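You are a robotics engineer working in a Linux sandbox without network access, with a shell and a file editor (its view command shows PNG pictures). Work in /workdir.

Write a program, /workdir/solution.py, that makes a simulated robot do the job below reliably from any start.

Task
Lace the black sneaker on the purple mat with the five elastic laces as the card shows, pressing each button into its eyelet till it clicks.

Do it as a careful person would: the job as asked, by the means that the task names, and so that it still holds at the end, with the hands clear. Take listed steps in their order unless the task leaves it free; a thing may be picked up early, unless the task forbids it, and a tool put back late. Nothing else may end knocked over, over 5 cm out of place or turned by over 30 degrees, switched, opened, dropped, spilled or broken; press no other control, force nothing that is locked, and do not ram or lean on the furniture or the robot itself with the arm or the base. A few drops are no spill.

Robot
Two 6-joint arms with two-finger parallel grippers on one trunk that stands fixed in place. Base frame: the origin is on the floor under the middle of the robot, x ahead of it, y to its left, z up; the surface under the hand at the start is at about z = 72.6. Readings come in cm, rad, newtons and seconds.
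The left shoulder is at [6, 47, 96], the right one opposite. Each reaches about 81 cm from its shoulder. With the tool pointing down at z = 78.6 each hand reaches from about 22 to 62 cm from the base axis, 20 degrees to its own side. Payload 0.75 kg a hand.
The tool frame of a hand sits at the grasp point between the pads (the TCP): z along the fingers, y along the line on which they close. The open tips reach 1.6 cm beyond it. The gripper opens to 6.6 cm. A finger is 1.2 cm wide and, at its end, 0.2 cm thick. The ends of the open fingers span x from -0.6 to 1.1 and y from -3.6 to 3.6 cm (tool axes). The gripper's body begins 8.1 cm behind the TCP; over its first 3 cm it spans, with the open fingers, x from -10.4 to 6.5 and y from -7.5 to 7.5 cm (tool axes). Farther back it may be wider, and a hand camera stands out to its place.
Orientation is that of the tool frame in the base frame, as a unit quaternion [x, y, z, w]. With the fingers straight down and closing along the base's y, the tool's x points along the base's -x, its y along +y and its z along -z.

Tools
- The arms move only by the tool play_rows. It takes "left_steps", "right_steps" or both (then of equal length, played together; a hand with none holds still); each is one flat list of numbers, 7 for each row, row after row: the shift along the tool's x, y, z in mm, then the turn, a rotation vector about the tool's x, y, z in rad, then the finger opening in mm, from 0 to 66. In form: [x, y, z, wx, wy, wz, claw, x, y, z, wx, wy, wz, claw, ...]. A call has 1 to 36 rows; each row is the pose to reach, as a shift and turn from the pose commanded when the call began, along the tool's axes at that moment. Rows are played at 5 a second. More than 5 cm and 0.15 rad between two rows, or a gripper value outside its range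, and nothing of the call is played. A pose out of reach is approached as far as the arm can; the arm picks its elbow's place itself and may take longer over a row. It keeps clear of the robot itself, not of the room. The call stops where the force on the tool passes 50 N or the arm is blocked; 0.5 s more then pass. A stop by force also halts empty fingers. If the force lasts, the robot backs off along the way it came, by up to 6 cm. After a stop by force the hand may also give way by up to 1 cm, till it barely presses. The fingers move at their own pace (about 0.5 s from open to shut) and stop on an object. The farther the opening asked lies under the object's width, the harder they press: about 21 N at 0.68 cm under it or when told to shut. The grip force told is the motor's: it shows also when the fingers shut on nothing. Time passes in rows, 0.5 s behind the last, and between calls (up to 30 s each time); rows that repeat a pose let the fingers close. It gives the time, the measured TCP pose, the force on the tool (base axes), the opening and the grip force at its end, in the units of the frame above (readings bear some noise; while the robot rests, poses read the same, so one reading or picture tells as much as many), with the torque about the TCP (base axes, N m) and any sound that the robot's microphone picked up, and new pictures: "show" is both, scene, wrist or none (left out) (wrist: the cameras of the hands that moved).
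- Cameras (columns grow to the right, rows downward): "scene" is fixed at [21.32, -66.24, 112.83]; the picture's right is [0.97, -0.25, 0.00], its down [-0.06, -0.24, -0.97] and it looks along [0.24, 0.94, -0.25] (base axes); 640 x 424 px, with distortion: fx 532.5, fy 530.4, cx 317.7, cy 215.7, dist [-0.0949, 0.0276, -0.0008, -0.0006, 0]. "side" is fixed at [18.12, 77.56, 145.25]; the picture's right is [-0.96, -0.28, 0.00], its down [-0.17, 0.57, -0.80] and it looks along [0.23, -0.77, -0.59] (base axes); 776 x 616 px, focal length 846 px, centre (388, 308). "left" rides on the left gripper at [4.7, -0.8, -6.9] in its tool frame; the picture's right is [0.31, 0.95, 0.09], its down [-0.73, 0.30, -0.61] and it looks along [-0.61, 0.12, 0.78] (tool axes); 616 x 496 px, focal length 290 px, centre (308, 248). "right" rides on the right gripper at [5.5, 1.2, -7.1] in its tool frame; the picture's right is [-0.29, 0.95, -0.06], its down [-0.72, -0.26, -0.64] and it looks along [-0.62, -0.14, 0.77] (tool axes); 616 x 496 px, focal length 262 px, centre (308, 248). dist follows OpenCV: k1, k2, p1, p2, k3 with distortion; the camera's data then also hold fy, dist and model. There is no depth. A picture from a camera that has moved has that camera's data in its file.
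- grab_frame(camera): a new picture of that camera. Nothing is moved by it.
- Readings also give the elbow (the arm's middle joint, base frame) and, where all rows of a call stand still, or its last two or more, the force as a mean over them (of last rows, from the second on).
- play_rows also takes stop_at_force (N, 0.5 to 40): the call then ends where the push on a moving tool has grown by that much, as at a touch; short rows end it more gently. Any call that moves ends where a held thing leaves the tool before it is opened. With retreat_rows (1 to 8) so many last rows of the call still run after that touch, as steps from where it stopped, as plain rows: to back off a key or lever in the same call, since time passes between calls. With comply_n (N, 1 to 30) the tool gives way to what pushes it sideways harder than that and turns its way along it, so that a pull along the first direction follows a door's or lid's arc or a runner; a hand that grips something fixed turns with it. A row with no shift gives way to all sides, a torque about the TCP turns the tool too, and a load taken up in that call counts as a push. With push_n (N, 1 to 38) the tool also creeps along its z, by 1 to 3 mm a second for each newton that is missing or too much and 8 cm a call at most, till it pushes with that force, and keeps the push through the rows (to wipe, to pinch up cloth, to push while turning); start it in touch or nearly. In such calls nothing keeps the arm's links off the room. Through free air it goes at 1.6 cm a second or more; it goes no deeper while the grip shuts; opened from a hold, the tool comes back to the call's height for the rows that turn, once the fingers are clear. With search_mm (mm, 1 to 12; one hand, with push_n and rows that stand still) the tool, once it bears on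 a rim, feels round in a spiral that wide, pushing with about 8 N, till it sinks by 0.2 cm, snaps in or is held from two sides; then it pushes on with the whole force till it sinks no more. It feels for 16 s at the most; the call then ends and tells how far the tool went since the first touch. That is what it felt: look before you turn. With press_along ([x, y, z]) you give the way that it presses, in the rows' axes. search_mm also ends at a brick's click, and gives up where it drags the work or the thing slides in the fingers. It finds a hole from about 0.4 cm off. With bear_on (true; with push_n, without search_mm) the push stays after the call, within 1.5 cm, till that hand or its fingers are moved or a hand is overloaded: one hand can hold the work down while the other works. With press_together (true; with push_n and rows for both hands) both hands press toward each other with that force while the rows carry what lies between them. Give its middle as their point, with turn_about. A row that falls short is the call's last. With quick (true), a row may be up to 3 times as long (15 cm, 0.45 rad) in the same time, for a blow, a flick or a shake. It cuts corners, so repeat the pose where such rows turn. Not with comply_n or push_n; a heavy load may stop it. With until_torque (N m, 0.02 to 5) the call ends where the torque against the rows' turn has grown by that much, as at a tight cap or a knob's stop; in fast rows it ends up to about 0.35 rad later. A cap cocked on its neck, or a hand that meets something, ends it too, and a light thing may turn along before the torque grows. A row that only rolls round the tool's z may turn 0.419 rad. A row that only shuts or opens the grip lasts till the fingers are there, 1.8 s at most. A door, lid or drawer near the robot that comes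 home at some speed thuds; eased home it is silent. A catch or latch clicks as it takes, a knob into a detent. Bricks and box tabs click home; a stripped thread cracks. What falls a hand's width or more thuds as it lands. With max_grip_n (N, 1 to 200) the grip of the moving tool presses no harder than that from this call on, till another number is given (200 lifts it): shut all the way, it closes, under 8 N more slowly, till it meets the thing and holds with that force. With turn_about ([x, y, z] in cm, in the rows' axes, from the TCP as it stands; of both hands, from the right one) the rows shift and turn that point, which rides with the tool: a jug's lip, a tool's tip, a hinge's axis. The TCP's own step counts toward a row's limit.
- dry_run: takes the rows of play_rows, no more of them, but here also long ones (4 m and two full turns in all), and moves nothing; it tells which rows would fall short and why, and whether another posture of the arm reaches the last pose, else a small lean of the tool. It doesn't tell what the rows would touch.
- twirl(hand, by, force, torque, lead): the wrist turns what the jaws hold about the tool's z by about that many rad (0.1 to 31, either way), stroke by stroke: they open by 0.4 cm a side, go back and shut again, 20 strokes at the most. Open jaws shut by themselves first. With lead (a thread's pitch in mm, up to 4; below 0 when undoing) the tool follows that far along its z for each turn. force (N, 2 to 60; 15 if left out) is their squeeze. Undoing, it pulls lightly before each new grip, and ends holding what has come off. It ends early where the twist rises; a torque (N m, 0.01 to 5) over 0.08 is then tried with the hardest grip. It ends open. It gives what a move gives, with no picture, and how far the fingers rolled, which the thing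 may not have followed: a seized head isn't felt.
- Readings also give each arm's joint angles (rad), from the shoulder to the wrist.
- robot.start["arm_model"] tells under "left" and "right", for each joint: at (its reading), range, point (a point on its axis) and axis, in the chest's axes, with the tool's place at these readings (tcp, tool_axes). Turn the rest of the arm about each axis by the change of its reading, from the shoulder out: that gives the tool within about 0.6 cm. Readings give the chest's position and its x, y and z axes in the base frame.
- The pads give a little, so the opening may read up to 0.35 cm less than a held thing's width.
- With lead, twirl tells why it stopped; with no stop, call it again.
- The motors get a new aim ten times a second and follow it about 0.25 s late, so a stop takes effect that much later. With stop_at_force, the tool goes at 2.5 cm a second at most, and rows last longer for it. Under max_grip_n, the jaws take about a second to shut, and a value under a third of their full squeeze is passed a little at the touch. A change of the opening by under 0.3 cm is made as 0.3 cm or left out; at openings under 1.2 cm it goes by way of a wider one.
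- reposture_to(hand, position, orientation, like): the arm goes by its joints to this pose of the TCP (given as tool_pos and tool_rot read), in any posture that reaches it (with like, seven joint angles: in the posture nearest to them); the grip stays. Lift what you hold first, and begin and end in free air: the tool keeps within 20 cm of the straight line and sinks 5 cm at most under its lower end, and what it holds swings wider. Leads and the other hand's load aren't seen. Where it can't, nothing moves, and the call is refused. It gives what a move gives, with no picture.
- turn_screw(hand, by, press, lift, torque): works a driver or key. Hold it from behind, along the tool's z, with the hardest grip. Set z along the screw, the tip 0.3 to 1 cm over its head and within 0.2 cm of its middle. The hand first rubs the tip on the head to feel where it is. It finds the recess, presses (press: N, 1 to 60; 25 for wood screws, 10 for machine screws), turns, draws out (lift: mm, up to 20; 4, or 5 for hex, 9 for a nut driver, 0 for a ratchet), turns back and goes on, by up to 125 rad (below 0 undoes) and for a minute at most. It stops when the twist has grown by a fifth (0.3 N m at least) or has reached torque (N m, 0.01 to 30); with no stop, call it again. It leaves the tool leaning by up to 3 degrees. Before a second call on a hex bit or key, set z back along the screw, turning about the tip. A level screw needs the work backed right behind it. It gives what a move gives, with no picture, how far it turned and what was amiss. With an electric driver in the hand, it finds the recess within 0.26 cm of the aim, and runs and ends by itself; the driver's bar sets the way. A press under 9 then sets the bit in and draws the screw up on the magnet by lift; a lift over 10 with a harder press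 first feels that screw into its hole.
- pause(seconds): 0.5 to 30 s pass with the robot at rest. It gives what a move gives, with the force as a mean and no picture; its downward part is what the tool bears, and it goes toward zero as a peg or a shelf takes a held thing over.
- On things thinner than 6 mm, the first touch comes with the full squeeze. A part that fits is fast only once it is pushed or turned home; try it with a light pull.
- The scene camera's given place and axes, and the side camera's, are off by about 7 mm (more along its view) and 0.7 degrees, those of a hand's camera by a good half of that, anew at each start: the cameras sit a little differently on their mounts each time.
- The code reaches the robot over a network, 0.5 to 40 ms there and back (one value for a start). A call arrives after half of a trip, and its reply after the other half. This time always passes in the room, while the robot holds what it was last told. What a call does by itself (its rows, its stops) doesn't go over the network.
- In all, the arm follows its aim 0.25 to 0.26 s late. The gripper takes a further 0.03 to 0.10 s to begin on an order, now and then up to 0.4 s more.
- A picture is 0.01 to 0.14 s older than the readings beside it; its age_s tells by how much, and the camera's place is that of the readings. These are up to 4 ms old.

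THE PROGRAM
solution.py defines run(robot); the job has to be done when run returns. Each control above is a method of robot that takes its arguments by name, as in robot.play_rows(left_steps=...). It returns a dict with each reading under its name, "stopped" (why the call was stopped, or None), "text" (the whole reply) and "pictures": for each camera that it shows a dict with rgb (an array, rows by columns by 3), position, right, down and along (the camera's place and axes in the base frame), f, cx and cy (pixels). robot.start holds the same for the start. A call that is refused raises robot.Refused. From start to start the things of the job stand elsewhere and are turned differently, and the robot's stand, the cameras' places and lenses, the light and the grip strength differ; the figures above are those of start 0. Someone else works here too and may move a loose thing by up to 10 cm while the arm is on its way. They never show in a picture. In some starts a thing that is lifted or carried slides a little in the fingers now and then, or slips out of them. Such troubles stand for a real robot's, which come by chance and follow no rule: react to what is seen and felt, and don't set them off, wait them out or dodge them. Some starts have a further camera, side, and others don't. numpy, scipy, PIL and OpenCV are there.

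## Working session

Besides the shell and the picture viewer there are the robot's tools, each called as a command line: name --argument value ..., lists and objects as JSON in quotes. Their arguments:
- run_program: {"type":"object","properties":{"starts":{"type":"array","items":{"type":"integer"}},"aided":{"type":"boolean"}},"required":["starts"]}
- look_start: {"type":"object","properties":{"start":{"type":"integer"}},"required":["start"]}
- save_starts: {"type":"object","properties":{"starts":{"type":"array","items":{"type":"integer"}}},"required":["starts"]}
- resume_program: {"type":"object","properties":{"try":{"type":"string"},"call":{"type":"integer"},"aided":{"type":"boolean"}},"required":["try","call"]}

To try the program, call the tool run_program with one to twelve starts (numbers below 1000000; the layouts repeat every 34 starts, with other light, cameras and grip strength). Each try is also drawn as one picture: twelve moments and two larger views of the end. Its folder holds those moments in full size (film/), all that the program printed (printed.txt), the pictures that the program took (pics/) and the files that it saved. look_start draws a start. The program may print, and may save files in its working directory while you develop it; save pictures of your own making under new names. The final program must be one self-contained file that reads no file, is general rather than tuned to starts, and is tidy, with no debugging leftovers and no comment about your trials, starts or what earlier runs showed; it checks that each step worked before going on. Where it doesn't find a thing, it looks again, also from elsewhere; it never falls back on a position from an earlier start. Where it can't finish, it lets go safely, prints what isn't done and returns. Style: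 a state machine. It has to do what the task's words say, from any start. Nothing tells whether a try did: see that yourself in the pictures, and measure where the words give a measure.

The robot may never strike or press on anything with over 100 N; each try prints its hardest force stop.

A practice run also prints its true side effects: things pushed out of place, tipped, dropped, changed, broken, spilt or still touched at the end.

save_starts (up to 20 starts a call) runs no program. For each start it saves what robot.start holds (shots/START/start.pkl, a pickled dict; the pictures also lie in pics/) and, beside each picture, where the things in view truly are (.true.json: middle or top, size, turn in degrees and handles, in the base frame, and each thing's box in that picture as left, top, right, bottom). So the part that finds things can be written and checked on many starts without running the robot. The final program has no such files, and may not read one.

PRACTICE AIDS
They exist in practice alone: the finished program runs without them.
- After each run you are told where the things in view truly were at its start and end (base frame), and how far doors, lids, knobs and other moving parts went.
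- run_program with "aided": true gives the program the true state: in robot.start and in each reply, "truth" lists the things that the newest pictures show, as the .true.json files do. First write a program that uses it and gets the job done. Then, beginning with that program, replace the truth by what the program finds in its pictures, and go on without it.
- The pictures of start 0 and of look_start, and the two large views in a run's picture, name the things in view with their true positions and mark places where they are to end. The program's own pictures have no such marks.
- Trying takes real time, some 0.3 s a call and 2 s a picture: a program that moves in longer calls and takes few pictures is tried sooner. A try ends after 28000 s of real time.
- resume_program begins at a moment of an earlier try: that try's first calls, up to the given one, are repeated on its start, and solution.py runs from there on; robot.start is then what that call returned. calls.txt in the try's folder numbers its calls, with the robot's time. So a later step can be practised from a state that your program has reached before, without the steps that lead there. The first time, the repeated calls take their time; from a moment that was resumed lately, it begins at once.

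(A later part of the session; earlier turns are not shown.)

```bash
cd /workdir && cat src/30_vision.py src/50_postures.py
```

```text
# ---------------------------------------------------------------- shapes

def turned(profile, count=24):
    """Points of a body that is round about z, from (radius, height) pairs."""
    a = np.linspace(0, 2 * np.pi, count, endpoint=False)
    return np.array([[r * np.cos(t), r * np.sin(t), z] for r, z in profile for t in a])


def finger_corners(gap, side, length):
    """The wedge at a finger's end, in the tool frame."""
    return np.array([[x, side * (gap / 2 + y), TIP_Z - back] for back in (0, length)
                     for x in (-0.08 - 0.36 * back, 0.91 + 0.20 * back) for y in (0.097 * back, 0.16 + 0.44 * back)])


TIP_X, TIP_Z = 0.415, 1.48

# A button's frame sits in the middle of its head; z points along the stud.
HEAD_RADIUS, HEAD_HALF, STUD_LENGTH = 0.55, 0.6, 0.62
STUD_END = np.array([0, 0, HEAD_HALF + STUD_LENGTH])
STUD = turned([(0.21, 0.6), (0.21, 1.17), (0.11, 1.3)], 16)
HEAD = turned([(0.36, -0.60), (0.49, -0.545), (0.55, -0.41), (0.55, 0.6)], 32)

# Middles and outward axes of the eyelets' faces: the left row from the toe up, then the right row.
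# The shoe's frame has x toward the heel and z up.
EYELETS = np.array([[-5.447, 2.115, 1.998], [-3.605, 2.312, 2.538], [-1.673, 2.427, 3.146], [0.160, 2.479, 3.701],
                    [2.157, 2.587, 4.135], [-5.411, -1.896, 1.979], [-3.475, -2.086, 2.544], [-1.692, -2.200, 3.077],
                    [0.133, -2.250, 3.585], [2.127, -2.314, 4.024]])
EYELET_AXES = unit([[-0.180, 0.136, 0.974], [-0.176, 0.192, 0.965], [-0.153, 0.296, 0.943], [-0.128, 0.445, 0.886],
                    [-0.110, 0.553, 0.826], [-0.157, -0.175, 0.972], [-0.147, -0.258, 0.955], [-0.118, -0.376, 0.919],
                    [-0.086, -0.553, 0.828], [-0.104, -0.645, 0.757]])
HOLE = turned([(0.265, HEAD_HALF)])

# The block's frame lies in the middle of its buttons' heads, with x along its row of slots and z up.
SLOTS = 3.5 * np.arange(-2, 3)
SPAN = {'white': 4.2, 'orange': 5.1, 'blue': 5.43}

# Mixes of red, green and blue in which a button is brighter than whatever lies around it.
TINTS = {'blue': [-1.0, 0.7, 0.3], 'orange': [1.0, -0.2, -0.8], 'redder than wood': [1.0, -1.2, -0.2]}
ON_WOOD = {'blue': 'blue', 'orange': 'redder than wood', 'white': 'white'}
IN_AIR = {'blue': ['blue', 'any'], 'orange': ['orange', 'any'], 'white': ['any']}


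# ---------------------------------------------------------------- pictures

def behind(eye, points, middle, radius):
    """Which points a ball hides from the eye."""
    along = unit(points - eye) @ (middle - eye)
    return (along > 0) & (along < np.linalg.norm(points - eye, axis=-1)) & (np.sum((middle - eye) ** 2) - along ** 2 < radius ** 2)


class View:
    """A hand camera's picture, placed by the arm's readings."""

    def __init__(self, picture, hand):
        self.rgb = picture['rgb']
        self.f, self.centre = picture['f'], np.array([picture['cx'], picture['cy']])
        self.gap = hand.gap
        axes = Rotation.from_matrix(np.column_stack([picture['right'], picture['down'], picture['along']])).as_matrix()
        self.mount = inverse(hand.pose) @ frame(axes, picture['position'])
        self.layers, self.screens = {}, []
        self.place(hand.pose, hand.camera_fix)

    def place(self, tool, camera_fix):
        self.tool, self.camera_fix = tool, camera_fix
        self.pose = tool @ camera_fix @ self.mount
        self.eye = self.pose[:3, 3]
        return self

    def in_hand(self, camera_fix=None):
        """The same picture, placed in the tool's frame."""
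        return copy.copy(self).place(np.eye(4), self.camera_fix if camera_fix is None else camera_fix)

    def bare(self):
        """The same picture without its screens."""
        view = copy.copy(self)
        view.screens = []
        return view

    def layer(self, name):
        if name not in self.layers:
            rgb = self.rgb.astype(np.float32)
            if name in TINTS:
                image = rgb @ np.float32(TINTS[name])
            elif name in (0, 1, 2):
                image = rgb[..., name]
            else:
                image = rgb.min(axis=2) if name == 'white' else -rgb.max(axis=2) if name == 'dark' else -rgb.mean(axis=2)
            self.layers[name] = cv2.GaussianBlur(image, (0, 0), 0.7)
        return self.layers[name]

    def depth(self, points):
        return (np.asarray(points) - self.eye) @ self.pose[:3, 2]

    def project(self, points):
        p = (np.asarray(points) - self.eye) @ self.pose[:3, :3]
        return p[..., :2] / np.maximum(p[..., 2:], 0.5) * self.f + self.centre

    def ray(self, uv):
        uv = (np.asarray(uv, float) - self.centre) / self.f
        return unit(np.concatenate([uv, np.ones_like(uv[..., :1])], axis=-1) @ self.pose[:3, :3].T)

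    def at_height(self, uv, z):
        ray = self.ray(uv)
        return self.eye + ray * ((z - self.eye[2]) / np.minimum(ray[..., 2], -0.05))[..., None]

    def sample(self, name, uv, outside=None):
        mode = {'mode': 'nearest'} if outside is None else {'cval': outside}
        return map_coordinates(self.layer(name), [uv[..., 1], uv[..., 0]], order=1, **mode)

    def fall(self, name, inner, outer):
        """By how much a layer falls from inner to outer; 'any' counts every change of colour."""
        if name == 'any':
            return np.sqrt(sum(self.fall(channel, inner, outer) ** 2 for channel in range(3)) / 2)
        return self.sample(name, inner) - self.sample(name, outer)

    def inside(self, points, margin=3):
        uv = self.project(points)
        size = np.array(self.rgb.shape[1::-1])
        return (self.depth(points) > 2) & np.all((uv > margin) & (uv < size - 1 - margin), axis=-1)

    def clear(self, points, margin=0.06):
        """Which points are in the picture and not behind the hand's own fingers or the screens (balls in the tool frame)."""
        back = inverse(self.tool)
        eye, ends = carry(back, self.eye), carry(back, points)
        seen = self.inside(points)
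        for side in (-1, 1):
            walls = np.array([[0, 0, 1], [1, 0, 0.20], [-1, 0, 0.36], [0, -side, -0.097], [0, side, 0.44]])
            limits = walls @ [0, side * self.gap / 2, TIP_Z] + np.array([0, 0.91, 0.08, 0, 0.16]) + margin
            rate = (ends - eye) @ walls.T
            part = (limits - walls @ eye) / np.where(abs(rate) < 1e-9, 1e-9, rate)
            enter = np.where(rate < 0, part, 0).max(axis=-1)
            leave = np.where(rate >= 0, part, 1).min(axis=-1)
            seen &= enter >= np.minimum(leave, 1)
        for middle, radius in self.screens:
            seen &= ~behind(eye, ends, middle, radius)
        return seen

    def outline(self, points, spacing=2.5):
        """Points along the outline of a convex body, and the outward directions there in the picture."""
        uv = self.project(points)
        hull = cv2.convexHull(uv.astype(np.float32), returnPoints=False).ravel()
        hull = np.r_[hull, hull[0]]
        edges = np.diff(uv[hull], axis=0)
        run = np.r_[0, np.cumsum(np.linalg.norm(edges, axis=1) + 1e-9)]
        count = int(np.clip(run[-1] / spacing, 12, 160))
        at = (np.arange(count) + 0.5) / count * run[-1]
        k = np.searchsorted(run, at) - 1
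        part = ((at - run[k]) / np.diff(run)[k])[:, None]
        depth = self.depth(points)[:, None]
        part = part * depth[hull[k]] / (part * depth[hull[k]] + (1 - part) * depth[hull[k + 1]])
        rim = points[hull[k]] + part * (points[hull[k + 1]] - points[hull[k]])
        normals = unit(edges[k][:, ::-1] * [1, -1] + 1e-9)
        return rim, normals * np.sign(((self.project(rim) - uv.mean(axis=0)) * normals).sum(axis=1))[:, None]

    def edges(self, name, uv, normals, reach):
        """Along each normal, where the layer falls most steeply, and by how much."""
        along = np.arange(-reach - 1, reach + 1.01, 0.25)
        line = uv[:, None] + along[:, None] * normals[:, None]
        fall = self.fall(name, line[:, :-8], line[:, 8:])
        best = fall.argmax(axis=1)
        k = np.clip(best, 1, fall.shape[1] - 2)
        a, b, c = (fall[np.arange(len(uv)), k + i] for i in (-1, 0, 1))
        place = along[k + 4] + 0.125 * np.clip((a - c) / np.minimum(a - 2 * b + c, -1e-6), -1, 1)
        return place, np.where(best == k, b, 0.0)


class Fit:
    """A pose fitted to outlines, with its information matrix and how well each part was seen."""

    def __init__(self, pose, information, support, counts):
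        self.pose, self.information, self.support, self.counts = pose, information, support, counts


def fit_outlines(parts, guess, sigma, reaches, expected=None, mask=None):
    """Move a rigid body till its outlines lie on the edges in the pictures.

    parts: (view, layer, points of a convex part in the body's frame); sigma: how far the body may
    lie from expected, along and about its own axes; mask(view, points): which points can be seen.
    """
    pose, expected = guess, guess if expected is None else expected
    prior = np.diag(1 / np.asarray(sigma, float) ** 2)
    for reach in reaches:
        information, support, counts = prior.copy(), [], []
        error = inverse(pose) @ expected
        pull = prior @ np.r_[error[:3, 3], spin_of(error[:3, :3])]
        for view, layer, points in parts:
            rim, normals = view.outline(carry(pose, points))
            seen = view.clear(rim) if mask is None else mask(view, rim)
            rim, normals = rim[seen], normals[seen]
            counts.append(len(rim))
            if len(rim) < 4:
                support.append(0.0)
                continue
            uv = view.project(rim)
            place, fall = view.edges(layer, uv, normals, reach)
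            good = fall > np.clip(0.25 * np.percentile(fall, 75), 4, 14)
            weight = good / (1 + (place / (0.3 * reach)) ** 2) / 0.6 ** 2
            support.append(float(np.mean(good & (abs(place) < 1.0))))
            slope = np.column_stack([((view.project(rim + 0.01 * axis) - uv) * normals).sum(axis=1) / 0.01
                                     for axis in pose[:3, :3].T])
            jac = np.hstack([slope, np.cross(carry(inverse(pose), rim), slope)])
            information += (jac.T * weight) @ jac
            pull += (jac.T * weight) @ place
        step = np.linalg.solve(information, pull)
        pose = pose @ frame(spin(step[3:]), step[:3])
    return Fit(pose, information, np.array(support), np.array(counts))


def find_camera_fix(views):
    """From pictures of the open fingers: how the camera truly sits on the hand, and how well that fits."""
    views = [view.in_hand(np.eye(4)) for view in views]
    eye = views[0].eye
    start = frame(None, eye)
    parts = [(view, 'dark', finger_corners(view.gap, side, 3.2) - eye) for view in views for side in (-1, 1)]
    axes = axes_along([TIP_X, 0, TIP_Z] - eye)
    ticks = np.arange(-1.3, 1.31, 0.1)
    across = np.array(list(itertools.product(ticks, ticks))) @ axes[:, :2].T
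    found = []
    for depth in np.arange(-2.0, 2.01, 0.2):
        total = np.zeros(len(across))
        for view, layer, points in parts:
            rim, normals = view.outline(points + eye + depth * axes[:, 2], 5.0)
            keep = rim[:, 2] - depth * axes[2, 2] > TIP_Z - 2.4
            uv = view.project(rim[keep] + across[:, None])
            fall = view.fall(layer, uv - 2.5 * normals[keep], uv + 2.5 * normals[keep])
            total += np.tanh(fall / 50).mean(axis=1)
        found.append((total.max(), shifted(start, depth * axes[:, 2] + across[total.argmax()])))
    fits = []
    for _, pose in sorted(found, key=lambda f: -f[0])[:6]:
        def near_tip(view, points, lift=pose[2, 3] - eye[2]):
            return view.inside(points) & (points[..., 2] - lift > TIP_Z - 2.4)
        fits.append(fit_outlines(parts, pose, [0.6] * 3 + [0.007] * 3, (4, 3, 2, 2, 2), start, near_tip))
    fit = max(fits, key=lambda f: f.support.mean())
    return inverse(fit.pose @ inverse(start)), min(fit.support[0::2].max(), fit.support[1::2].max())


# ---------------------------------------------------------------- choosing postures

def grip_frame(lean):
    """Where a button is to sit in the tool frame when its stud leans by this angle toward the camera."""
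    axes = about_y(lean)
    return frame(axes, np.array([TIP_X + 0.11, 0, TIP_Z]) - (HEAD_HALF - 0.2 - 0.39 * np.sin(lean)) * axes[:, 2])


def jut(held):
    """How far a button's head stands out beyond the fingertips."""
    return HEAD_HALF - carry(inverse(held), CORNER)[2]


def lean_of(held):
    return np.arctan2(held[0, 2], held[2, 2])


def well_held(held):
    """Whether a button sits on the pads so that it can be pushed into an eyelet."""
    return 0.05 < jut(held) < 0.58 and 0.15 < lean_of(held) < 0.75 and -0.03 < carry(inverse(held), CORNER)[0] < 0.47


def lifted(button, height):
    return button @ frame(None, [0, 0, -height])


def strain(q):
    """How near a posture is to a stretched arm, a straight wrist or the end of a joint."""
    near = [(1.15 - q[2]) / 0.15, (0.55 - q[4]) / 0.15, (abs(q[3]) - 2.6) / 0.3, *(0.12 - np.minimum(q - JOINT_LOW, JOINT_HIGH - q)) / 0.06]
    return np.sum(np.maximum(near, 0) ** 2)


def best_posture(hand, choices):
    """Among (cost, tool pose, label), the one with the least cost and strain, as (total, joints, label)."""
    found = [(cost + strain(q) + lack(body_room(pose), 2.2, 0.4), q, label)
             for cost, pose, label in choices for q in hand.chain.postures(pose) if q[4] > 0]
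    if not found:
        raise Setback(f'the {hand.name} hand cannot reach the place')
    return min(found, key=lambda f: f[0])


def leaned(pose, most):
    """Choices of tool poses that lean by up to so much about the fingertips."""
    nip = frame(None, NIP)
    ticks = np.linspace(-most, most, 5)
    return [((a * a + b * b) / 0.1 ** 2, pose @ nip @ frame(spin([a, b, 0])) @ inverse(nip), None) for a in ticks for b in ticks]


def posture_near(hand, pose, most=0.3):
    """A posture for this tool pose that leans by up to so much, or by more where it must."""
    return best_posture(hand, leaned(pose, most) + [(cost + 20, *rest) for cost, *rest in leaned(pose, 0.5)])[1]


def pointing(place, azimuth, tilt, camera_side):
    return frame(axes_along(heading(azimuth, tilt), camera_side), place) @ frame(None, -NIP)


def stance(hand, place, inward, tilt, camera_side=(-1, 0.3, -0.5)):
    """The posture with the fingertips at place, pointing inward by so much from ahead; y counts toward the hand's own side."""
    mirror = np.array([1, hand.side, 1])
    return posture_near(hand, pointing(mirror * place, -hand.side * inward, tilt, mirror * camera_side))


def finger_room(tool, points, gap):
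    """The free space between these points and the fingers."""
    x, y, z = carry(inverse(tool), points).T
    back = TIP_Z - z
    return np.max([-back, x - 0.91 - 0.2 * back, (-0.08 - 0.36 * back - x) / 1.06, (abs(y) - gap / 2 - 0.16 - 0.44 * back) / 1.09], axis=0).min()


def shoe_room(tool, shoe):
    """The free space between a hand's body and the shoe, the table, or what stands behind the heel."""
    x, y, z = carry(inverse(shoe) @ tool, BALLS[2:, :3]).T
    off_shoe = np.hypot(np.maximum(abs(y) - 3.5, 0), np.maximum(z - np.minimum(5, 3.8 + 0.3 * x), 0))
    return (np.min([off_shoe, z + 1.5, 16 - x], axis=0) - BALLS[2:, 3]).min()


def body_room(tool):
    """The free space between a hand and the edge of the robot's own deck."""
    x, _, z = (carry(tool, BALLS[:, :3]) - DECK_EDGE).T
    return (np.hypot(np.maximum(x, 0), np.maximum(z, 0)) + np.minimum(np.maximum(x, z), 0) - BALLS[:, 3]).min()


def lack(room, wanted, scale):
    return (max(wanted - room, 0) / scale) ** 2


def seat_for(hand, held, shoe, k, laced):
    """How a hand best puts its button into eyelet k: the cost, and the button's pose in the shoe's frame."""
    heads = np.vstack([carry(shoe @ seat(n), HEAD[::2]) for n in laced]) if laced else None
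    choices = []
    for yaw, tilt in itertools.product(np.arange(-0.6, 1.21, 0.15), (0, 0.06, 0.12, 0.18, -0.08)):
        pose = seat(k) @ frame(about_z(hand.side * yaw) @ about_y(-tilt), STUD_END) @ frame(None, -STUD_END)
        tool = shoe @ pose @ inverse(held)
        cost = (yaw / 0.7) ** 2 + (tilt / 0.07) ** 2 + (lack(finger_room(tool, heads, 1.5), 0.45, 0.12) if laced else 0)
        choices.append((cost, shoe @ lifted(pose, 1.0) @ inverse(held), pose))
    cost, _, pose = best_posture(hand, choices)
    return cost, pose


def waiting_pose(hand, k, colour, partner, button):
    """Where a hand waits beside eyelet k, clear of the partner's tool that holds the other button; all in the shoe's frame."""
    choices = []
    for out, ahead, up in itertools.product((-0.4, 0.4, 1.2), (-1.2, 0, 1.2), (2.6, 3.4)):
        place = EYELETS[k] + [ahead, hand.side * out, up + 0.3 * ahead]
        stretch = lack(SPAN[colour] - np.linalg.norm(place - button[:3, 3]), 0, 0.9) + (3.4 - up) / 2
        for inward, tilt, roll in itertools.product(np.arange(1.2, 2.3, 0.25), (0.6, 0.8, 1.0, 1.2), (-0.5, 0, 0.5)):
            tool = pointing(place, -hand.side * inward, tilt, [-1, 0, roll])
            cost = (stretch + lack(room_between(tool, partner), 2.5, 0.5) + lack(shoe_room(tool, np.eye(4)), 1.5, 0.5)
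                    + tilt ** 2 + roll ** 2)
            choices.append((cost, hand.shoe @ tool, tool))
    return best_posture(hand, sorted(choices, key=lambda c: c[0])[:300])[2]


def vantage(tools, points):
    """The shift of the hands from these tool poses that gives their cameras the best sight of the points."""
    around = 1.5 * np.array([[1, 0, 0], [-1, 0, 0], [0, 1, 0], [0, -1, 0]])

    def cost(shift):
        views = [copy.copy(hand.view).place(shifted(tool, shift), hand.camera_fix) for hand, tool in tools.items()]
        for view, hand in zip(views, tools):
            view.gap, view.screens = max(hand.opening, 2 * HEAD_RADIUS), []
        return sum(1 - view.clear(points[:, None] + around).mean() for view in views) + 0.03 * np.linalg.norm(shift)

    return min(np.array(list(itertools.product((-8, -6, -4, -2, 0), (-2, 0, 2, 4), (4.0, 6.5, 9)))), key=cost)


def steep(axis):
    """The direction nearest to an axis in which a push leaves the shoe standing."""
    return heading(np.arctan2(axis[1], axis[0]), min(angle_between(axis, -UP), 0.5))


def likeliest_hole(misses):
    """Where to aim next, beside the hole as it is seen, after the stud has met the rim at these places."""
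    ticks = np.arange(-0.6, 0.61, 0.05)
    places = np.array(list(itertools.product(ticks, ticks)))

    def enters(spots):
        return 0.4 - 0.4 * np.tanh((np.linalg.norm(places - spots[:, None], axis=-1) - 0.15) / 0.08)

    belief = (1 + np.sum((places / [0.15, 0.13]) ** 2, axis=1)) ** -2.5
    belief *= np.prod(1 - enters(np.reshape(misses, (-1, 2))), axis=0)
    return places[np.argmax(enters(places) @ belief)]
```

```bash
cd /workdir && cat src/40_find.py tools/dbg.py tools/ed.py tools/d.sh tools/v.py tools/tt.py tools/tr.py tools/pr.py tools/st.py tools/resume.py tools/x0.py tools/x3.py
```

```text
# ---------------------------------------------------------------- finding things

# How a band on the block differs from the wood beside it, in log red, green and blue.
BAND_ON_WOOD = {'white': [0.07, 0.27, 0.55], 'orange': [0.02, -0.33, -0.9], 'blue': [-1.05, -0.3, 0.45]}


def search_block(view, middle, radius, slots, azimuths, cell=0.175):
    """Where the block lies around middle: its frame, the match from 0 to 1 and the colour in each slot.

    slots: for each slot the colours that it may hold, with None for an empty one.
    """
    ticks = np.arange(-radius - 10, radius + 10, cell)
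    ground = middle + np.stack(np.meshgrid(ticks, ticks, [0.0]), axis=-1)[:, :, 0]
    uv = view.project(ground).astype(np.float32)
    plan = cv2.remap(np.log(view.rgb.astype(np.float32) + 12), uv[..., 0], uv[..., 1], cv2.INTER_LINEAR)
    plan[~view.clear(ground)] = 0
    bright = np.log(np.percentile(view.rgb[..., 0], 90) + 12)
    length, flank, half = round(4.2 / cell), round(1.4 / cell), (len(ticks) - 1) / 2
    within = np.hypot(ticks, ticks[:, None]) < radius
    best = (-1.0, None, None)
    for azimuth in azimuths:
        turn = cv2.getRotationMatrix2D((half, half), np.degrees(azimuth), 1)
        strips = cv2.blur(cv2.warpAffine(plan, turn, plan.shape[:2]), (2, length))
        red, green, blue = np.moveaxis(strips, -1, 0)
        not_wood = (4 * np.maximum(0.3 - (red - blue), 0) + 4 * np.maximum(0.1 - (green - blue), 0)
                    + 2 * np.maximum(bright - 0.6 - red, 0))
        match = {}
        for colour in set().union(*slots):
            sides = []
            for way in (flank, -flank):
                change = strips - np.roll(strips, way, axis=1)
                if colour is None:
                    value = 0.45 - np.linalg.norm(change, axis=-1)
                else:
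                    sign = np.float32(BAND_ON_WOOD[colour])
                    part = change @ sign / (sign @ sign)
                    value = np.minimum(part, 1) - np.linalg.norm(change - part[..., None] * sign, axis=-1) / np.linalg.norm(sign)
                sides.append(value - np.roll(not_wood, way, axis=1))
            match[colour] = cv2.blur(cv2.dilate(np.maximum(np.minimum(*sides), 0), np.ones((1, 5))), (3, 1))
        values = [np.array([np.roll(match[c], -round(x / cell), axis=1) for c in colours]) for x, colours in zip(SLOTS, slots)]
        total = sum(v.max(axis=0) for v in values) * within / len(slots)
        row, column = np.unravel_index(total.argmax(), total.shape)
        if total[row, column] > best[0]:
            spot = middle + np.r_[(cv2.invertAffineTransform(turn) @ [column, row, 1] - half) * cell, 0]
            best = (total[row, column], frame(about_z(azimuth), spot),
                    [colours[v[:, row, column].argmax()] for v, colours in zip(values, slots)])
    return best[1], best[0], best[2]


def stand(slot, colour, end):
    """The frame of a button in the block, in the block's frame; end is 1 on the left and -1 on the right."""
    return frame(axes_along(-UP, [0, 1, 0]), [SLOTS[slot], end * SPAN[colour] / 2, 0])


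def fit_block(views, guess, colours, taken, sigma):
    """The pose of the block from the outlines of its buttons and holes; also which of them were seen well."""
    marks = [(view, slot, end) for view in views for slot in range(len(SLOTS)) for end in (1, -1)]
    parts = [(view, 'hole' if slot in taken else ON_WOOD[colours[slot]],
              carry(stand(slot, colours[slot], end), HOLE if slot in taken else HEAD)) for view, slot, end in marks]
    depth = np.median(np.maximum(views[-1].depth(carry(guess, SLOTS[:, None] * [1, 0, 0])), 8))
    reaches = np.maximum(np.array([0.25, 0.18, 0.12, 0.08, 0, 0]) * views[-1].f / depth, [3, 3, 3, 2, 2, 2])
    starts = [guess, climb(outline_score(parts, guess, 0.25), guess, np.minimum(sigma, [0.6, 0.6, 0.9, 0.035, 0.035, 0.06]))]
    fit = max((fit_outlines(parts, pose, sigma, reaches, guess) for pose in starts), key=lambda f: f.support.sum())
    fit.seen = [(slot, end) for (view, slot, end), support in zip(marks, fit.support) if view is views[-1] and support > 0.5]
    return fit


def climb(score, pose, sigma, rounds=5, count=400):
    """Search near pose for the best score, by ever closer random tries along and about its axes."""
    random = np.random.default_rng(0)
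    sigma = np.asarray(sigma, float)
    mean, spread = np.zeros(6), sigma
    for _ in range(rounds):
        tries = mean + spread * random.standard_normal((count, 6))
        poses = np.tile(np.eye(4), (count, 1, 1))
        poses[:, :3, :3], poses[:, :3, 3] = spin(tries[:, 3:]), tries[:, :3]
        values = score(pose @ poses) - 0.004 * ((tries / sigma) ** 2).sum(axis=1)
        best = tries[np.argsort(-values)[:count // 20]]
        mean, spread = best.mean(axis=0), 1.2 * best.std(axis=0) + 0.03 * sigma
    return pose @ frame(spin(mean[3:]), mean[:3])


def outline_score(parts, pose, width, mask=None):
    """A function that tells for poses near pose how well the parts' outlines lie on edges."""
    rims = []
    for view, layer, points in parts:
        rim, normals = view.outline(carry(pose, points), 4.0)
        seen = view.clear(rim) if mask is None else mask(view, rim)
        pixels = max(1.2, width * view.f / view.depth(rim).mean())
        rims.append((view, layer, carry(inverse(pose), rim[seen]), pixels * normals[seen]))
    count = max(1, sum(len(r[2]) for r in rims))

    def score(poses):
        total = np.zeros(len(poses))
        for view, layer, rim, outward in rims:
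            uv = view.project(carry_all(poses, rim))
            total += np.tanh(view.fall(layer, uv - outward, uv + outward) / (25 if layer == 'any' else 60)).sum(axis=1)
        return total / count
    return score


def find_rings(view):
    """Places in the picture of dark discs inside a bright rim."""
    grey = cv2.resize(view.rgb.min(axis=2), None, fx=2, fy=2, interpolation=cv2.INTER_CUBIC)
    grey = cv2.GaussianBlur(grey, (0, 0), 0.8)
    seen = []
    for level in np.geomspace(30, 230, 18):
        contours, tree = cv2.findContours((grey > level).astype(np.uint8), cv2.RETR_CCOMP, cv2.CHAIN_APPROX_NONE)
        for k, contour in enumerate(contours):
            if tree[0, k, 3] >= 0 and 8 <= len(contour) <= 200:
                m = cv2.moments(contour)
                box = np.sqrt(max(m['mu20'] * m['mu02'] - m['mu11'] ** 2, 0))
                if m['m00'] > 6 and m['m00'] ** 2 > 0.96 * 4 * np.pi * box > 5 * (m['mu20'] + m['mu02']):
                    seen.append([m['m10'] / m['m00'] / 2 - 0.25, m['m01'] / m['m00'] / 2 - 0.25])
    seen = np.reshape(seen, (-1, 2))
    return seen[(np.linalg.norm(seen[:, None] - seen, axis=-1) < 1.2).sum(axis=1) >= 3]


def seat(k):
    """The frame of a button that sits in eyelet k, in the shoe's frame; its x points to the toe."""
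    return frame(axes_along(-EYELET_AXES[k], [-1, 0, 0]), EYELETS[k] + HEAD_HALF * EYELET_AXES[k])


def shoe_marks(view, pose, laced):
    """The eyelets that face the camera and the buttons in the shoe, as (eyelet, layer, points)."""
    marks, eye = [], carry(inverse(pose), view.eye)
    for k in range(len(EYELETS)):
        facing = unit(eye - EYELETS[k]) @ EYELET_AXES[k]
        if k not in laced and any(behind(eye, EYELETS[k], seat(n)[:3, 3], 0.7) for n in laced):
            continue
        if k in laced and facing > 0:
            marks.append((k, laced[k], carry(seat(k), HEAD)))
        elif facing > 0.3:
            marks.append((k, 'hole', carry(seat(k), HOLE)))
    return marks


def search_shoe(view, guess, laced, reach, turn):
    """Poses of the shoe near guess at which its eyelets and buttons meet rings and colours."""
    scale = view.f / max(view.depth(carry(guess, EYELETS)).mean(), 8.0)
    free = np.full(view.rgb.shape[:2], 255, np.uint8)
    rings = np.round(find_rings(view)).astype(int).clip(0, np.array(free.shape[::-1]) - 1)
    free[rings[:, 1], rings[:, 0]] = 0
    view.layers['ring'] = np.exp(-(cv2.distanceTransform(free, cv2.DIST_L2, 5) / (0.45 * scale)) ** 2)
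    for colour in set(laced.values()):
        tinted = np.clip(view.layer(colour) / 25 - (4 if colour == 'white' else 0.6), 0, 1)
        view.layers['spot ' + colour] = (cv2.GaussianBlur(tinted, (0, 0), 0.3 * scale)
                                         - 0.7 * cv2.GaussianBlur(tinted, (0, 0), 1.0 * scale)) * 1.5
    spots = [('spot ' + laced[k], seat(k)[:3, 3]) if k in laced else ('ring', EYELETS[k]) for k in range(len(EYELETS))]

    def score(poses):
        return sum(view.sample(layer, view.project(carry_all(poses, point[None])), 0.0)[:, 0] for layer, point in spots) / len(spots)

    ticks = np.arange(-reach, reach + 0.01, 0.45)
    shifts = np.array(list(itertools.product(ticks, ticks, (-1.0, 0, 1.0) if reach > 3 else (0,))))
    middle = frame(None, EYELETS.mean(axis=0))
    found = []
    for angle in np.arange(-turn, turn + 0.001, 0.1):
        poses = np.tile(guess @ middle @ frame(about_z(angle)) @ inverse(middle), (len(shifts), 1, 1))
        poses[:, :3, 3] += shifts
        values = score(poses)
        found += [(values[k], poses[k]) for k in np.argsort(-values)[:12]]
    picks = []
    for _, pose in sorted(found, key=lambda f: -f[0]):
        apart = [np.linalg.norm(view.project(carry(pose, EYELETS)) - view.project(carry(p, EYELETS)), axis=1).mean() for p in picks]
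        if len(picks) < 4 and min(apart, default=np.inf) > scale:
            picks.append(pose)
    return [climb(lambda poses: score(poses @ inverse(middle)), pose @ middle, [0.4, 0.4, 0.8, 0.03, 0.03, 0.05]) @ inverse(middle)
            for pose in picks]


def fit_shoe(views, guess, laced, sigma, loose=0.15):
    """The pose of the shoe from the outlines of its eyelets and buttons; also which of them were seen well."""
    middle = frame(None, EYELETS.mean(axis=0))
    marks = [(view, *mark) for view in views for mark in shoe_marks(view, guess, laced)]
    parts = [(view, layer, points - middle[:3, 3]) for view, _, layer, points in marks]
    pose = guess @ middle
    if loose:
        pose = climb(outline_score(parts, pose, 0.12), pose, np.minimum(sigma, loose * np.array([1, 1, 1.5, 0.1, 0.1, 0.1])))
    fit = fit_outlines(parts, pose, sigma, (2.5, 2, 1.5, 1.5), guess @ middle)
    fit.pose = fit.pose @ inverse(middle)
    fit.seen = sorted({k for (view, k, _, _), support in zip(marks, fit.support) if view is views[-1] and support > 0.6})
    fit.missed = sorted({k for (_, k, _, _), support, count in zip(marks, fit.support, fit.counts) if count >= 10 and support < 0.35})
    fit.score = np.sum((fit.support - 0.45) * np.minimum(fit.counts / 12, 1) * (fit.counts >= 4))
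    return fit


def find_shoe(view, guess, laced, reach, turn):
    """The best fit of the shoe near guess; its lead tells how much better it is than any that takes one eyelet for another."""
    def fit_at(pose):
        fit = fit_shoe([view], pose, laced, min(1.0, reach / 3) * np.array([1, 1, 1, 0.08, 0.08, 0.1]))
        fit.score -= 0.5 * (shoe_gap(fit.pose, guess) / reach) ** 2
        return fit

    fits = [fit_at(pose) for pose in [guess, *search_shoe(view, guess, laced, reach, turn)]]
    best = max(fits, key=lambda fit: fit.score)
    row = (EYELETS[4] - EYELETS[0] + EYELETS[9] - EYELETS[5]) / 8
    fits += [fit_at(best.pose @ frame(None, shift)) for shift in (row, -row)]
    best = max(fits, key=lambda fit: fit.score)
    spots = view.project(carry(best.pose, EYELETS))
    pitch = np.linalg.norm(spots[4] - spots[0]) / 4
    rivals = [fit.score for fit in fits if np.median(np.linalg.norm(view.project(carry(fit.pose, EYELETS)) - spots, axis=1)) > pitch / 2]
    best.lead = best.score - max(rivals, default=0)
    return best


def shoe_gap(a, b):
    """How far the eyelets lie apart at two poses of the shoe."""
    return np.linalg.norm(carry(a, EYELETS) - carry(b, EYELETS), axis=1).mean()


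def scan(view, score, pose, reach, step, depths, count):
    """The best poses, each apart from the others, among shifts of pose across and along the line of sight."""
    axes = axes_along(pose[:3, 3] - view.eye)
    ticks = np.arange(-reach, reach + 0.001, step)
    shifts = np.array(list(itertools.product(ticks, ticks, depths)))
    poses = np.tile(pose, (len(shifts), 1, 1))
    poses[:, :3, 3] += shifts @ axes.T
    values, best = score(poses) - 0.05 * (shifts[:, :2] ** 2).sum(axis=1) / reach ** 2, []
    while len(best) < count and values.max() > -np.inf:
        best.append(values.argmax())
        values[np.linalg.norm(shifts[:, :2] - shifts[best[-1], :2], axis=1) < 0.3] = -np.inf
    return poses[best]


def fit_hanging(view, colour, guess, reach):
    """The pose of a button that hangs on its band with the stud up."""
    parts = [(view, layer, HEAD) for layer in IN_AIR[colour]]
    poses = scan(view, outline_score(parts[:1], guess, 0.15), guess, reach, 0.1, reach * np.array([-0.5, 0, 0.5]), 6)
    fits = [fit_outlines(parts, pose, [1, 1, 1, 0.05, 0.05, 0.01], (4, 3, 2, 2, 1.5)) for pose in poses]
    return max(fits, key=lambda fit: fit.support.mean() - 0.1 * np.sum((fit.pose[:3, 3] - guess[:3, 3]) ** 2) / reach ** 2)


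def fit_standing(view, colour, upright):
    """The pose of a button whose stud sticks in an eyelet, where it may lean; also how well it is seen."""
    foot = frame(None, [0, 0, HEAD_HALF + 0.45])
    parts = [(view, colour, HEAD - foot[:3, 3])]
    pose, sigma = upright @ foot, [0.05, 0.05, 0.05, 0.15, 0.15, 0.002]
    fit = fit_outlines(parts, climb(outline_score(parts, pose, 0.12), pose, sigma), sigma, (3, 2, 2, 1.5), pose)
    return fit.pose @ inverse(foot), fit.support[0]


def fit_held(views, colour, guess, slide, swivel):
    """The pose in the tool frame of a button between the fingers, which may have slid and swivelled so far from guess.

    Also gives how well its head is seen. The button keeps its place from picture to picture, the ground behind it does not.
    """
    views = [view.in_hand() for view in views]
    last = views[-1]
    last.gap, last.screens = 2 * HEAD_RADIUS, []
    way = unit(unit(np.cross([0, 1, 0], guess[:3, 3] - last.eye)) + guess[:3, 2])
    slips = np.array(list(itertools.product(np.arange(-slide, slide + 0.001, 0.025), (-0.06, -0.03, 0, 0.03, 0.06))))
    shifts = slips[:, :1] * way + (slips[:, 1:] - guess[1, 3]) * [0, 1, 0]

    def evidence(rim, normals, layer, scale):
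        uv = last.project(rim + shifts[:, None])
        return np.mean([np.tanh(view.fall(layer, uv - 1.2 * normals, uv + 1.2 * normals) / scale) for view in views], axis=0)

    found = []
    for angle in np.arange(-swivel, swivel + 0.001, 0.05):
        pose = guess @ frame(about_y(angle))
        rim, normals = last.outline(carry(pose, HEAD))
        seen = last.clear(rim)
        head = np.mean([evidence(rim[seen], normals[seen], layer, 60) for layer in IN_AIR[colour]], axis=0).sum(axis=1) / max(seen.sum(), 1)
        cover = cv2.convexHull(last.project(carry(pose, 1.1 * HEAD)).astype(np.float32))
        rim, normals = last.outline(carry(pose, STUD), 1.5)
        seen = last.clear(rim) & [cv2.pointPolygonTest(cover, (float(u), float(v)), False) < 0 for u, v in last.project(rim)]
        stud = (evidence(rim[seen], normals[seen], 'any', 30) - 0.35).sum(axis=1) * 0.02
        score = head + stud - 0.12 * abs(slips[:, 0]) - 0.3 * abs(angle)
        best = score.argmax()
        found.append((score[best], shifted(pose, shifts[best]), head[best]))
    return max(found, key=lambda f: f[0])[1:]




# ---- debugging aids (not part of the final program)
import pickle as _pickle, traceback as _traceback
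def _slim(rep):
    rep = dict(rep)
    rep['pictures'] = {k: {**p, 'rgb': cv2.imencode('.jpg', np.ascontiguousarray(p['rgb'][..., ::-1]), [cv2.IMWRITE_JPEG_QUALITY, 93, cv2.IMWRITE_JPEG_SAMPLING_FACTOR, cv2.IMWRITE_JPEG_SAMPLING_FACTOR_444])[1]} for k, p in (rep.get('pictures') or {}).items()}
    return rep
class Spy:
    def __init__(self, robot):
        self._r = robot; self.start = robot.start; self.Refused = robot.Refused; self.log = [('start', {}, _slim(robot.start))]
        self.f = open('debug.txt', 'w'); self.truth = robot.start.get('truth'); self.time = robot.start.get('time_s'); self.states = []
    def __getattr__(self, name):
        def call(**kw):
            rep = getattr(self._r, name)(**kw)
            self.log.append((name, kw, _slim(rep)))
            if isinstance(rep, dict) and rep.get('truth'): self.truth = rep['truth']
            if isinstance(rep, dict) and 'time_s' in rep: self.time = rep['time_s']
            return rep
        return call
    def note(self, *a):
        if a[0] == 'STATE': self.states.append((len(self.log) - 1, a[1], _snapshot(JOB)))
        with np.printoptions(precision=2, suppress=True, linewidth=200):
            print(f'[{len(self.log)-1} t={self.time}]', *[round(x, 3) if isinstance(x, float) else x for x in a], file=self.f, flush=True)
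    def save(self):
        _pickle.dump(self.log, open('log.pkl', 'wb')); _pickle.dump(self.states, open('states.pkl', 'wb'))
RESUME = None
def _convert(x, f):
    if isinstance(x, dict): return {_convert(k, f): _convert(v, f) for k, v in x.items()}
    if isinstance(x, (list, tuple, set)): return type(x)(_convert(v, f) for v in x)
    return f(x)
def _snapshot(job):
    plain = lambda o, skip: _convert({k: v for k, v in vars(o).items() if k not in skip}, lambda x: '@' + x.name if isinstance(x, Hand) else x)
    return _pickle.dumps((job.first, plain(job, ('rig', 'first', 'calibrate')), plain(job.rig, ('robot',)), [plain(h, ('chain', 'view', 'sightings')) for h in job.rig.hands]))
_init = Job.__init__
def _init_job(job, robot):
    global JOB
    JOB = job
    if RESUME:
        first, attrs, rig, hands = _pickle.loads(RESUME[1]); robot.start = {**first, **robot.start}; robot.log[0] = ('start', {}, _slim(robot.start))
    job.first = {k: v for k, v in robot.start.items() if k not in ('pictures', 'truth', 'text')}
    _init(job, robot)
    if RESUME:
        for o, d in zip((job, job.rig, *job.rig.hands), (attrs, rig, *hands)):
            vars(o).update(_convert(d, lambda x: getattr(job.rig, x[1:]) if isinstance(x, str) and x[:1] == '@' else x))
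        for h in job.rig.hands: job.rig.look(h)
        job.calibrate = getattr(job, RESUME[0])
Job.__init__ = _init_job
def truth_near(hand):
    B = [t for t in (SPY.truth or []) if 'button' in t['name']]
    if not B: return ''
    t = min(B, key=lambda t: np.linalg.norm(np.array(t['centre']) - carry(hand.pose, NIP)))
    return t['centre'], t['tilt']
experiment = run
def run(robot):
    global note, SPY
    SPY = spy = Spy(robot); note = spy.note
    try:
        experiment(spy)
    except Exception:
        note(_traceback.format_exc()); print(_traceback.format_exc()[-600:])
    finally:
        spy.save()
def sub(p,*pairs):
    p='/workdir/'+p; s=open(p).read()
    for a,b in pairs:
        assert a in s,(p,a)
        s=s.replace(a,b)
    open(p,'w').write(s)
def span(p,a,b,new):
    p='/workdir/'+p; s=open(p).read(); i=s.index(a); j=s.index(b,i); open(p,'w').write(s[:i]+new+s[j:])
G,A,V,F,P,J=['src/%s.py'%n for n in ('10_geometry','20_arm','30_vision','40_find','50_postures','60_job')]
#!/bin/bash
# d.sh run first last [pattern]: debug lines between two calls
awk -v a=$2 -v b=$3 '{n=substr($1,2)+0; if(n>=a&&n<=b)print}' /workdir/runs/$1/debug.txt | grep -E "${4:-\] [a-zA-Z]}" | sed -E 's/ t=[0-9.]*//; s/  +/ /g; s/\[ /[/g; s/ \]/]/g; s/([ [-])0\./\1./g' | cut -c1-${W:-170}
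"""v.py run r k cols hand:i ... : crops round the fingertips"""
exec(open('/workdir/tools/show.py').read())
log=load(sys.argv[1]); r,k,cols=map(int,sys.argv[2:5]); ims=[]
for a in sys.argv[5:]:
    h={'l':'left','r':'right','s':'scene','d':'side'}[a[0]]; i=int(a[1:])
    while h not in log[i][2]['pictures']: i-=1
    if a[0] in 'sd' or r==0:
        im=pic(log,i,h)['rgb']
        if r: im=cv2.resize(im,None,fx=2*r*k/im.shape[1],fy=2*r*k/im.shape[1],interpolation=cv2.INTER_AREA)
        cv2.putText(im,a,(4,14),0,0.5,(255,255,0)); ims.append(im); continue
    H=view_at(log,i,h); v=H.view
    ims.append(crop(v,v.project(carry(H.pose,[0.4,0,2.0])),r,k,label=a[0]+str(i),gain=1.2))
grid(ims,cols,'/workdir/view/a.png')
"""tt.py run hand first last: the true button nearest to the fingers, in the tool frame"""
exec(open('/workdir/tools/show.py').read())
log=load(sys.argv[1]); h=sys.argv[2]; H=Hand(h,log[0][2]); T=[]
for i,(n,kw,r) in enumerate(log[:int(sys.argv[4])+1]):
    H.read(r); T=[t for t in r.get('truth') or [] if 'button' in t['name']]
    if i>=int(sys.argv[3]) and T:
        P=carry(inverse(H.pose),[t['centre'] for t in T]); ref=P[k] if 0 else globals().get('ref',NIP); k=np.linalg.norm(P-ref,axis=1).argmin(); ref=P[k]; t=T[k]
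        with np.printoptions(precision=2): print(i,t['centre'],t['tilt'],P[k],H.gap,r[h+'_grip_force'],H.force.round(),r.get('heard') or '')
"""tr.py run first last name [step]: true places, printed when they change; sounds and stops"""
import pickle,sys
log=pickle.load(open(f'/workdir/runs/{sys.argv[1]}/log.pkl','rb')); a,b=int(sys.argv[2]),int(sys.argv[3]); name=sys.argv[4]; tol=float(sys.argv[5]) if len(sys.argv)>5 else 0.15
last=[]
for i,(n,kw,r) in enumerate(log):
    T=[t for t in r.get('truth') or [] if name in t['name']]
    new=[t for t in T if not any(max(abs(x-y) for x,y in zip(t['centre'],u['centre']))<tol and abs(t.get('tilt',0)-u.get('tilt',0))<4 for u in last)]
    if new: last=[u for u in last if any(max(abs(x-y) for x,y in zip(t['centre'],u['centre']))<tol for t in T if t not in new)]+new if len(T)>=len(last) else last+new
    if a<=i<=b and (new or r.get('heard') or r.get('stopped')): print(i,*[f"{t['centre']}/{t.get('tilt')}/{t.get('yaw')}".replace(',','') for t in new],r.get('heard') or '',r.get('stopped') or '')
"""pr.py run : one line for each try at an eyelet (hundredths of a cm)"""
import re,sys
for run in sys.argv[1:]:
    print('==',run); line=''; last=''; n=0
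    for l in open(f'/workdir/runs/{run}/debug.txt'):
        m=re.match(r'\[(\d+) t=\S+\] (\S+)(.*)',l)
        if not m: continue
        V=[[round(100*float(x)) for x in g.split()] for g in re.findall(r'\[([-\d. e]*)\]',m[3])] if m[2].startswith(('touch','push','stamp')) else None
        if m[2].startswith(('push','stamp')): line=(line or last)+' %d,%d,%d'%tuple(V[0]); end=f' F{V[1][2]/100:.0f}'; n=0; continue
        if line: print(line+end,m[2]+m[3] if m[2] in('CLICK','SETBACK') else ''); line=last=''
        if m[2]=='touch': n+=1; last=f'{m[1]} n{n} {V[0][0]},{V[0][1]} d{V[1][2]} |'
        if m[2]=='STATE' and 'stamp' in m[3]: last='STAMP'
"""st.py runprefix: per start the grip, and for each button tries/force at the click (s: stamped)"""
import re,sys,glob,pickle
for d in sorted(sum([glob.glob(f'/workdir/runs/{a}*') for a in sys.argv[1:]],[])):
    log=pickle.load(open(d+'/log.pkl','rb')); g=[max(r.get(h+'_grip_force',0) for _,_,r in log) for h in('left','right')]
    out=[]; n=0; last=''
    for l in open(d+'/debug.txt'):
        m=re.match(r'\[(\d+) t=\S+\] (\S+)(.*)',l)
        if not m: continue
        if m[2].startswith(('push','stamp')): last=m[2]; n+=m[2] in('push2',)
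        if m[2]=='CLICK': out.append(f"{n}/{last.replace('push','').replace('stamp','s')}"); n=0
        if m[2]=='SETBACK': out.append('!'+m[1])
    odd=[f"{i}:{r['heard']}" for i,(_,_,r) in enumerate(log) if r.get('heard') and 'snap' not in str(r['heard'])]
    print(d.split('start')[-1],'%.0f/%.0f'%tuple(g),*out,*odd)
"""resume.py run call [state] : append the job's state at that call to solution.py"""
import pickle,sys
S=[s for s in pickle.load(open(f'/workdir/runs/{sys.argv[1]}/states.pkl','rb')) if s[0]==int(sys.argv[2])][-1]
open('/workdir/solution.py','a').write(f'\nRESUME = ({(sys.argv[3:] or [S[1]])[0]!r}, {S[2]!r})\n'); print(S[:2])
MOST_SETBACKS = 6
MOST_SETBACKS = 4
Job.let_go = lambda self: None
```

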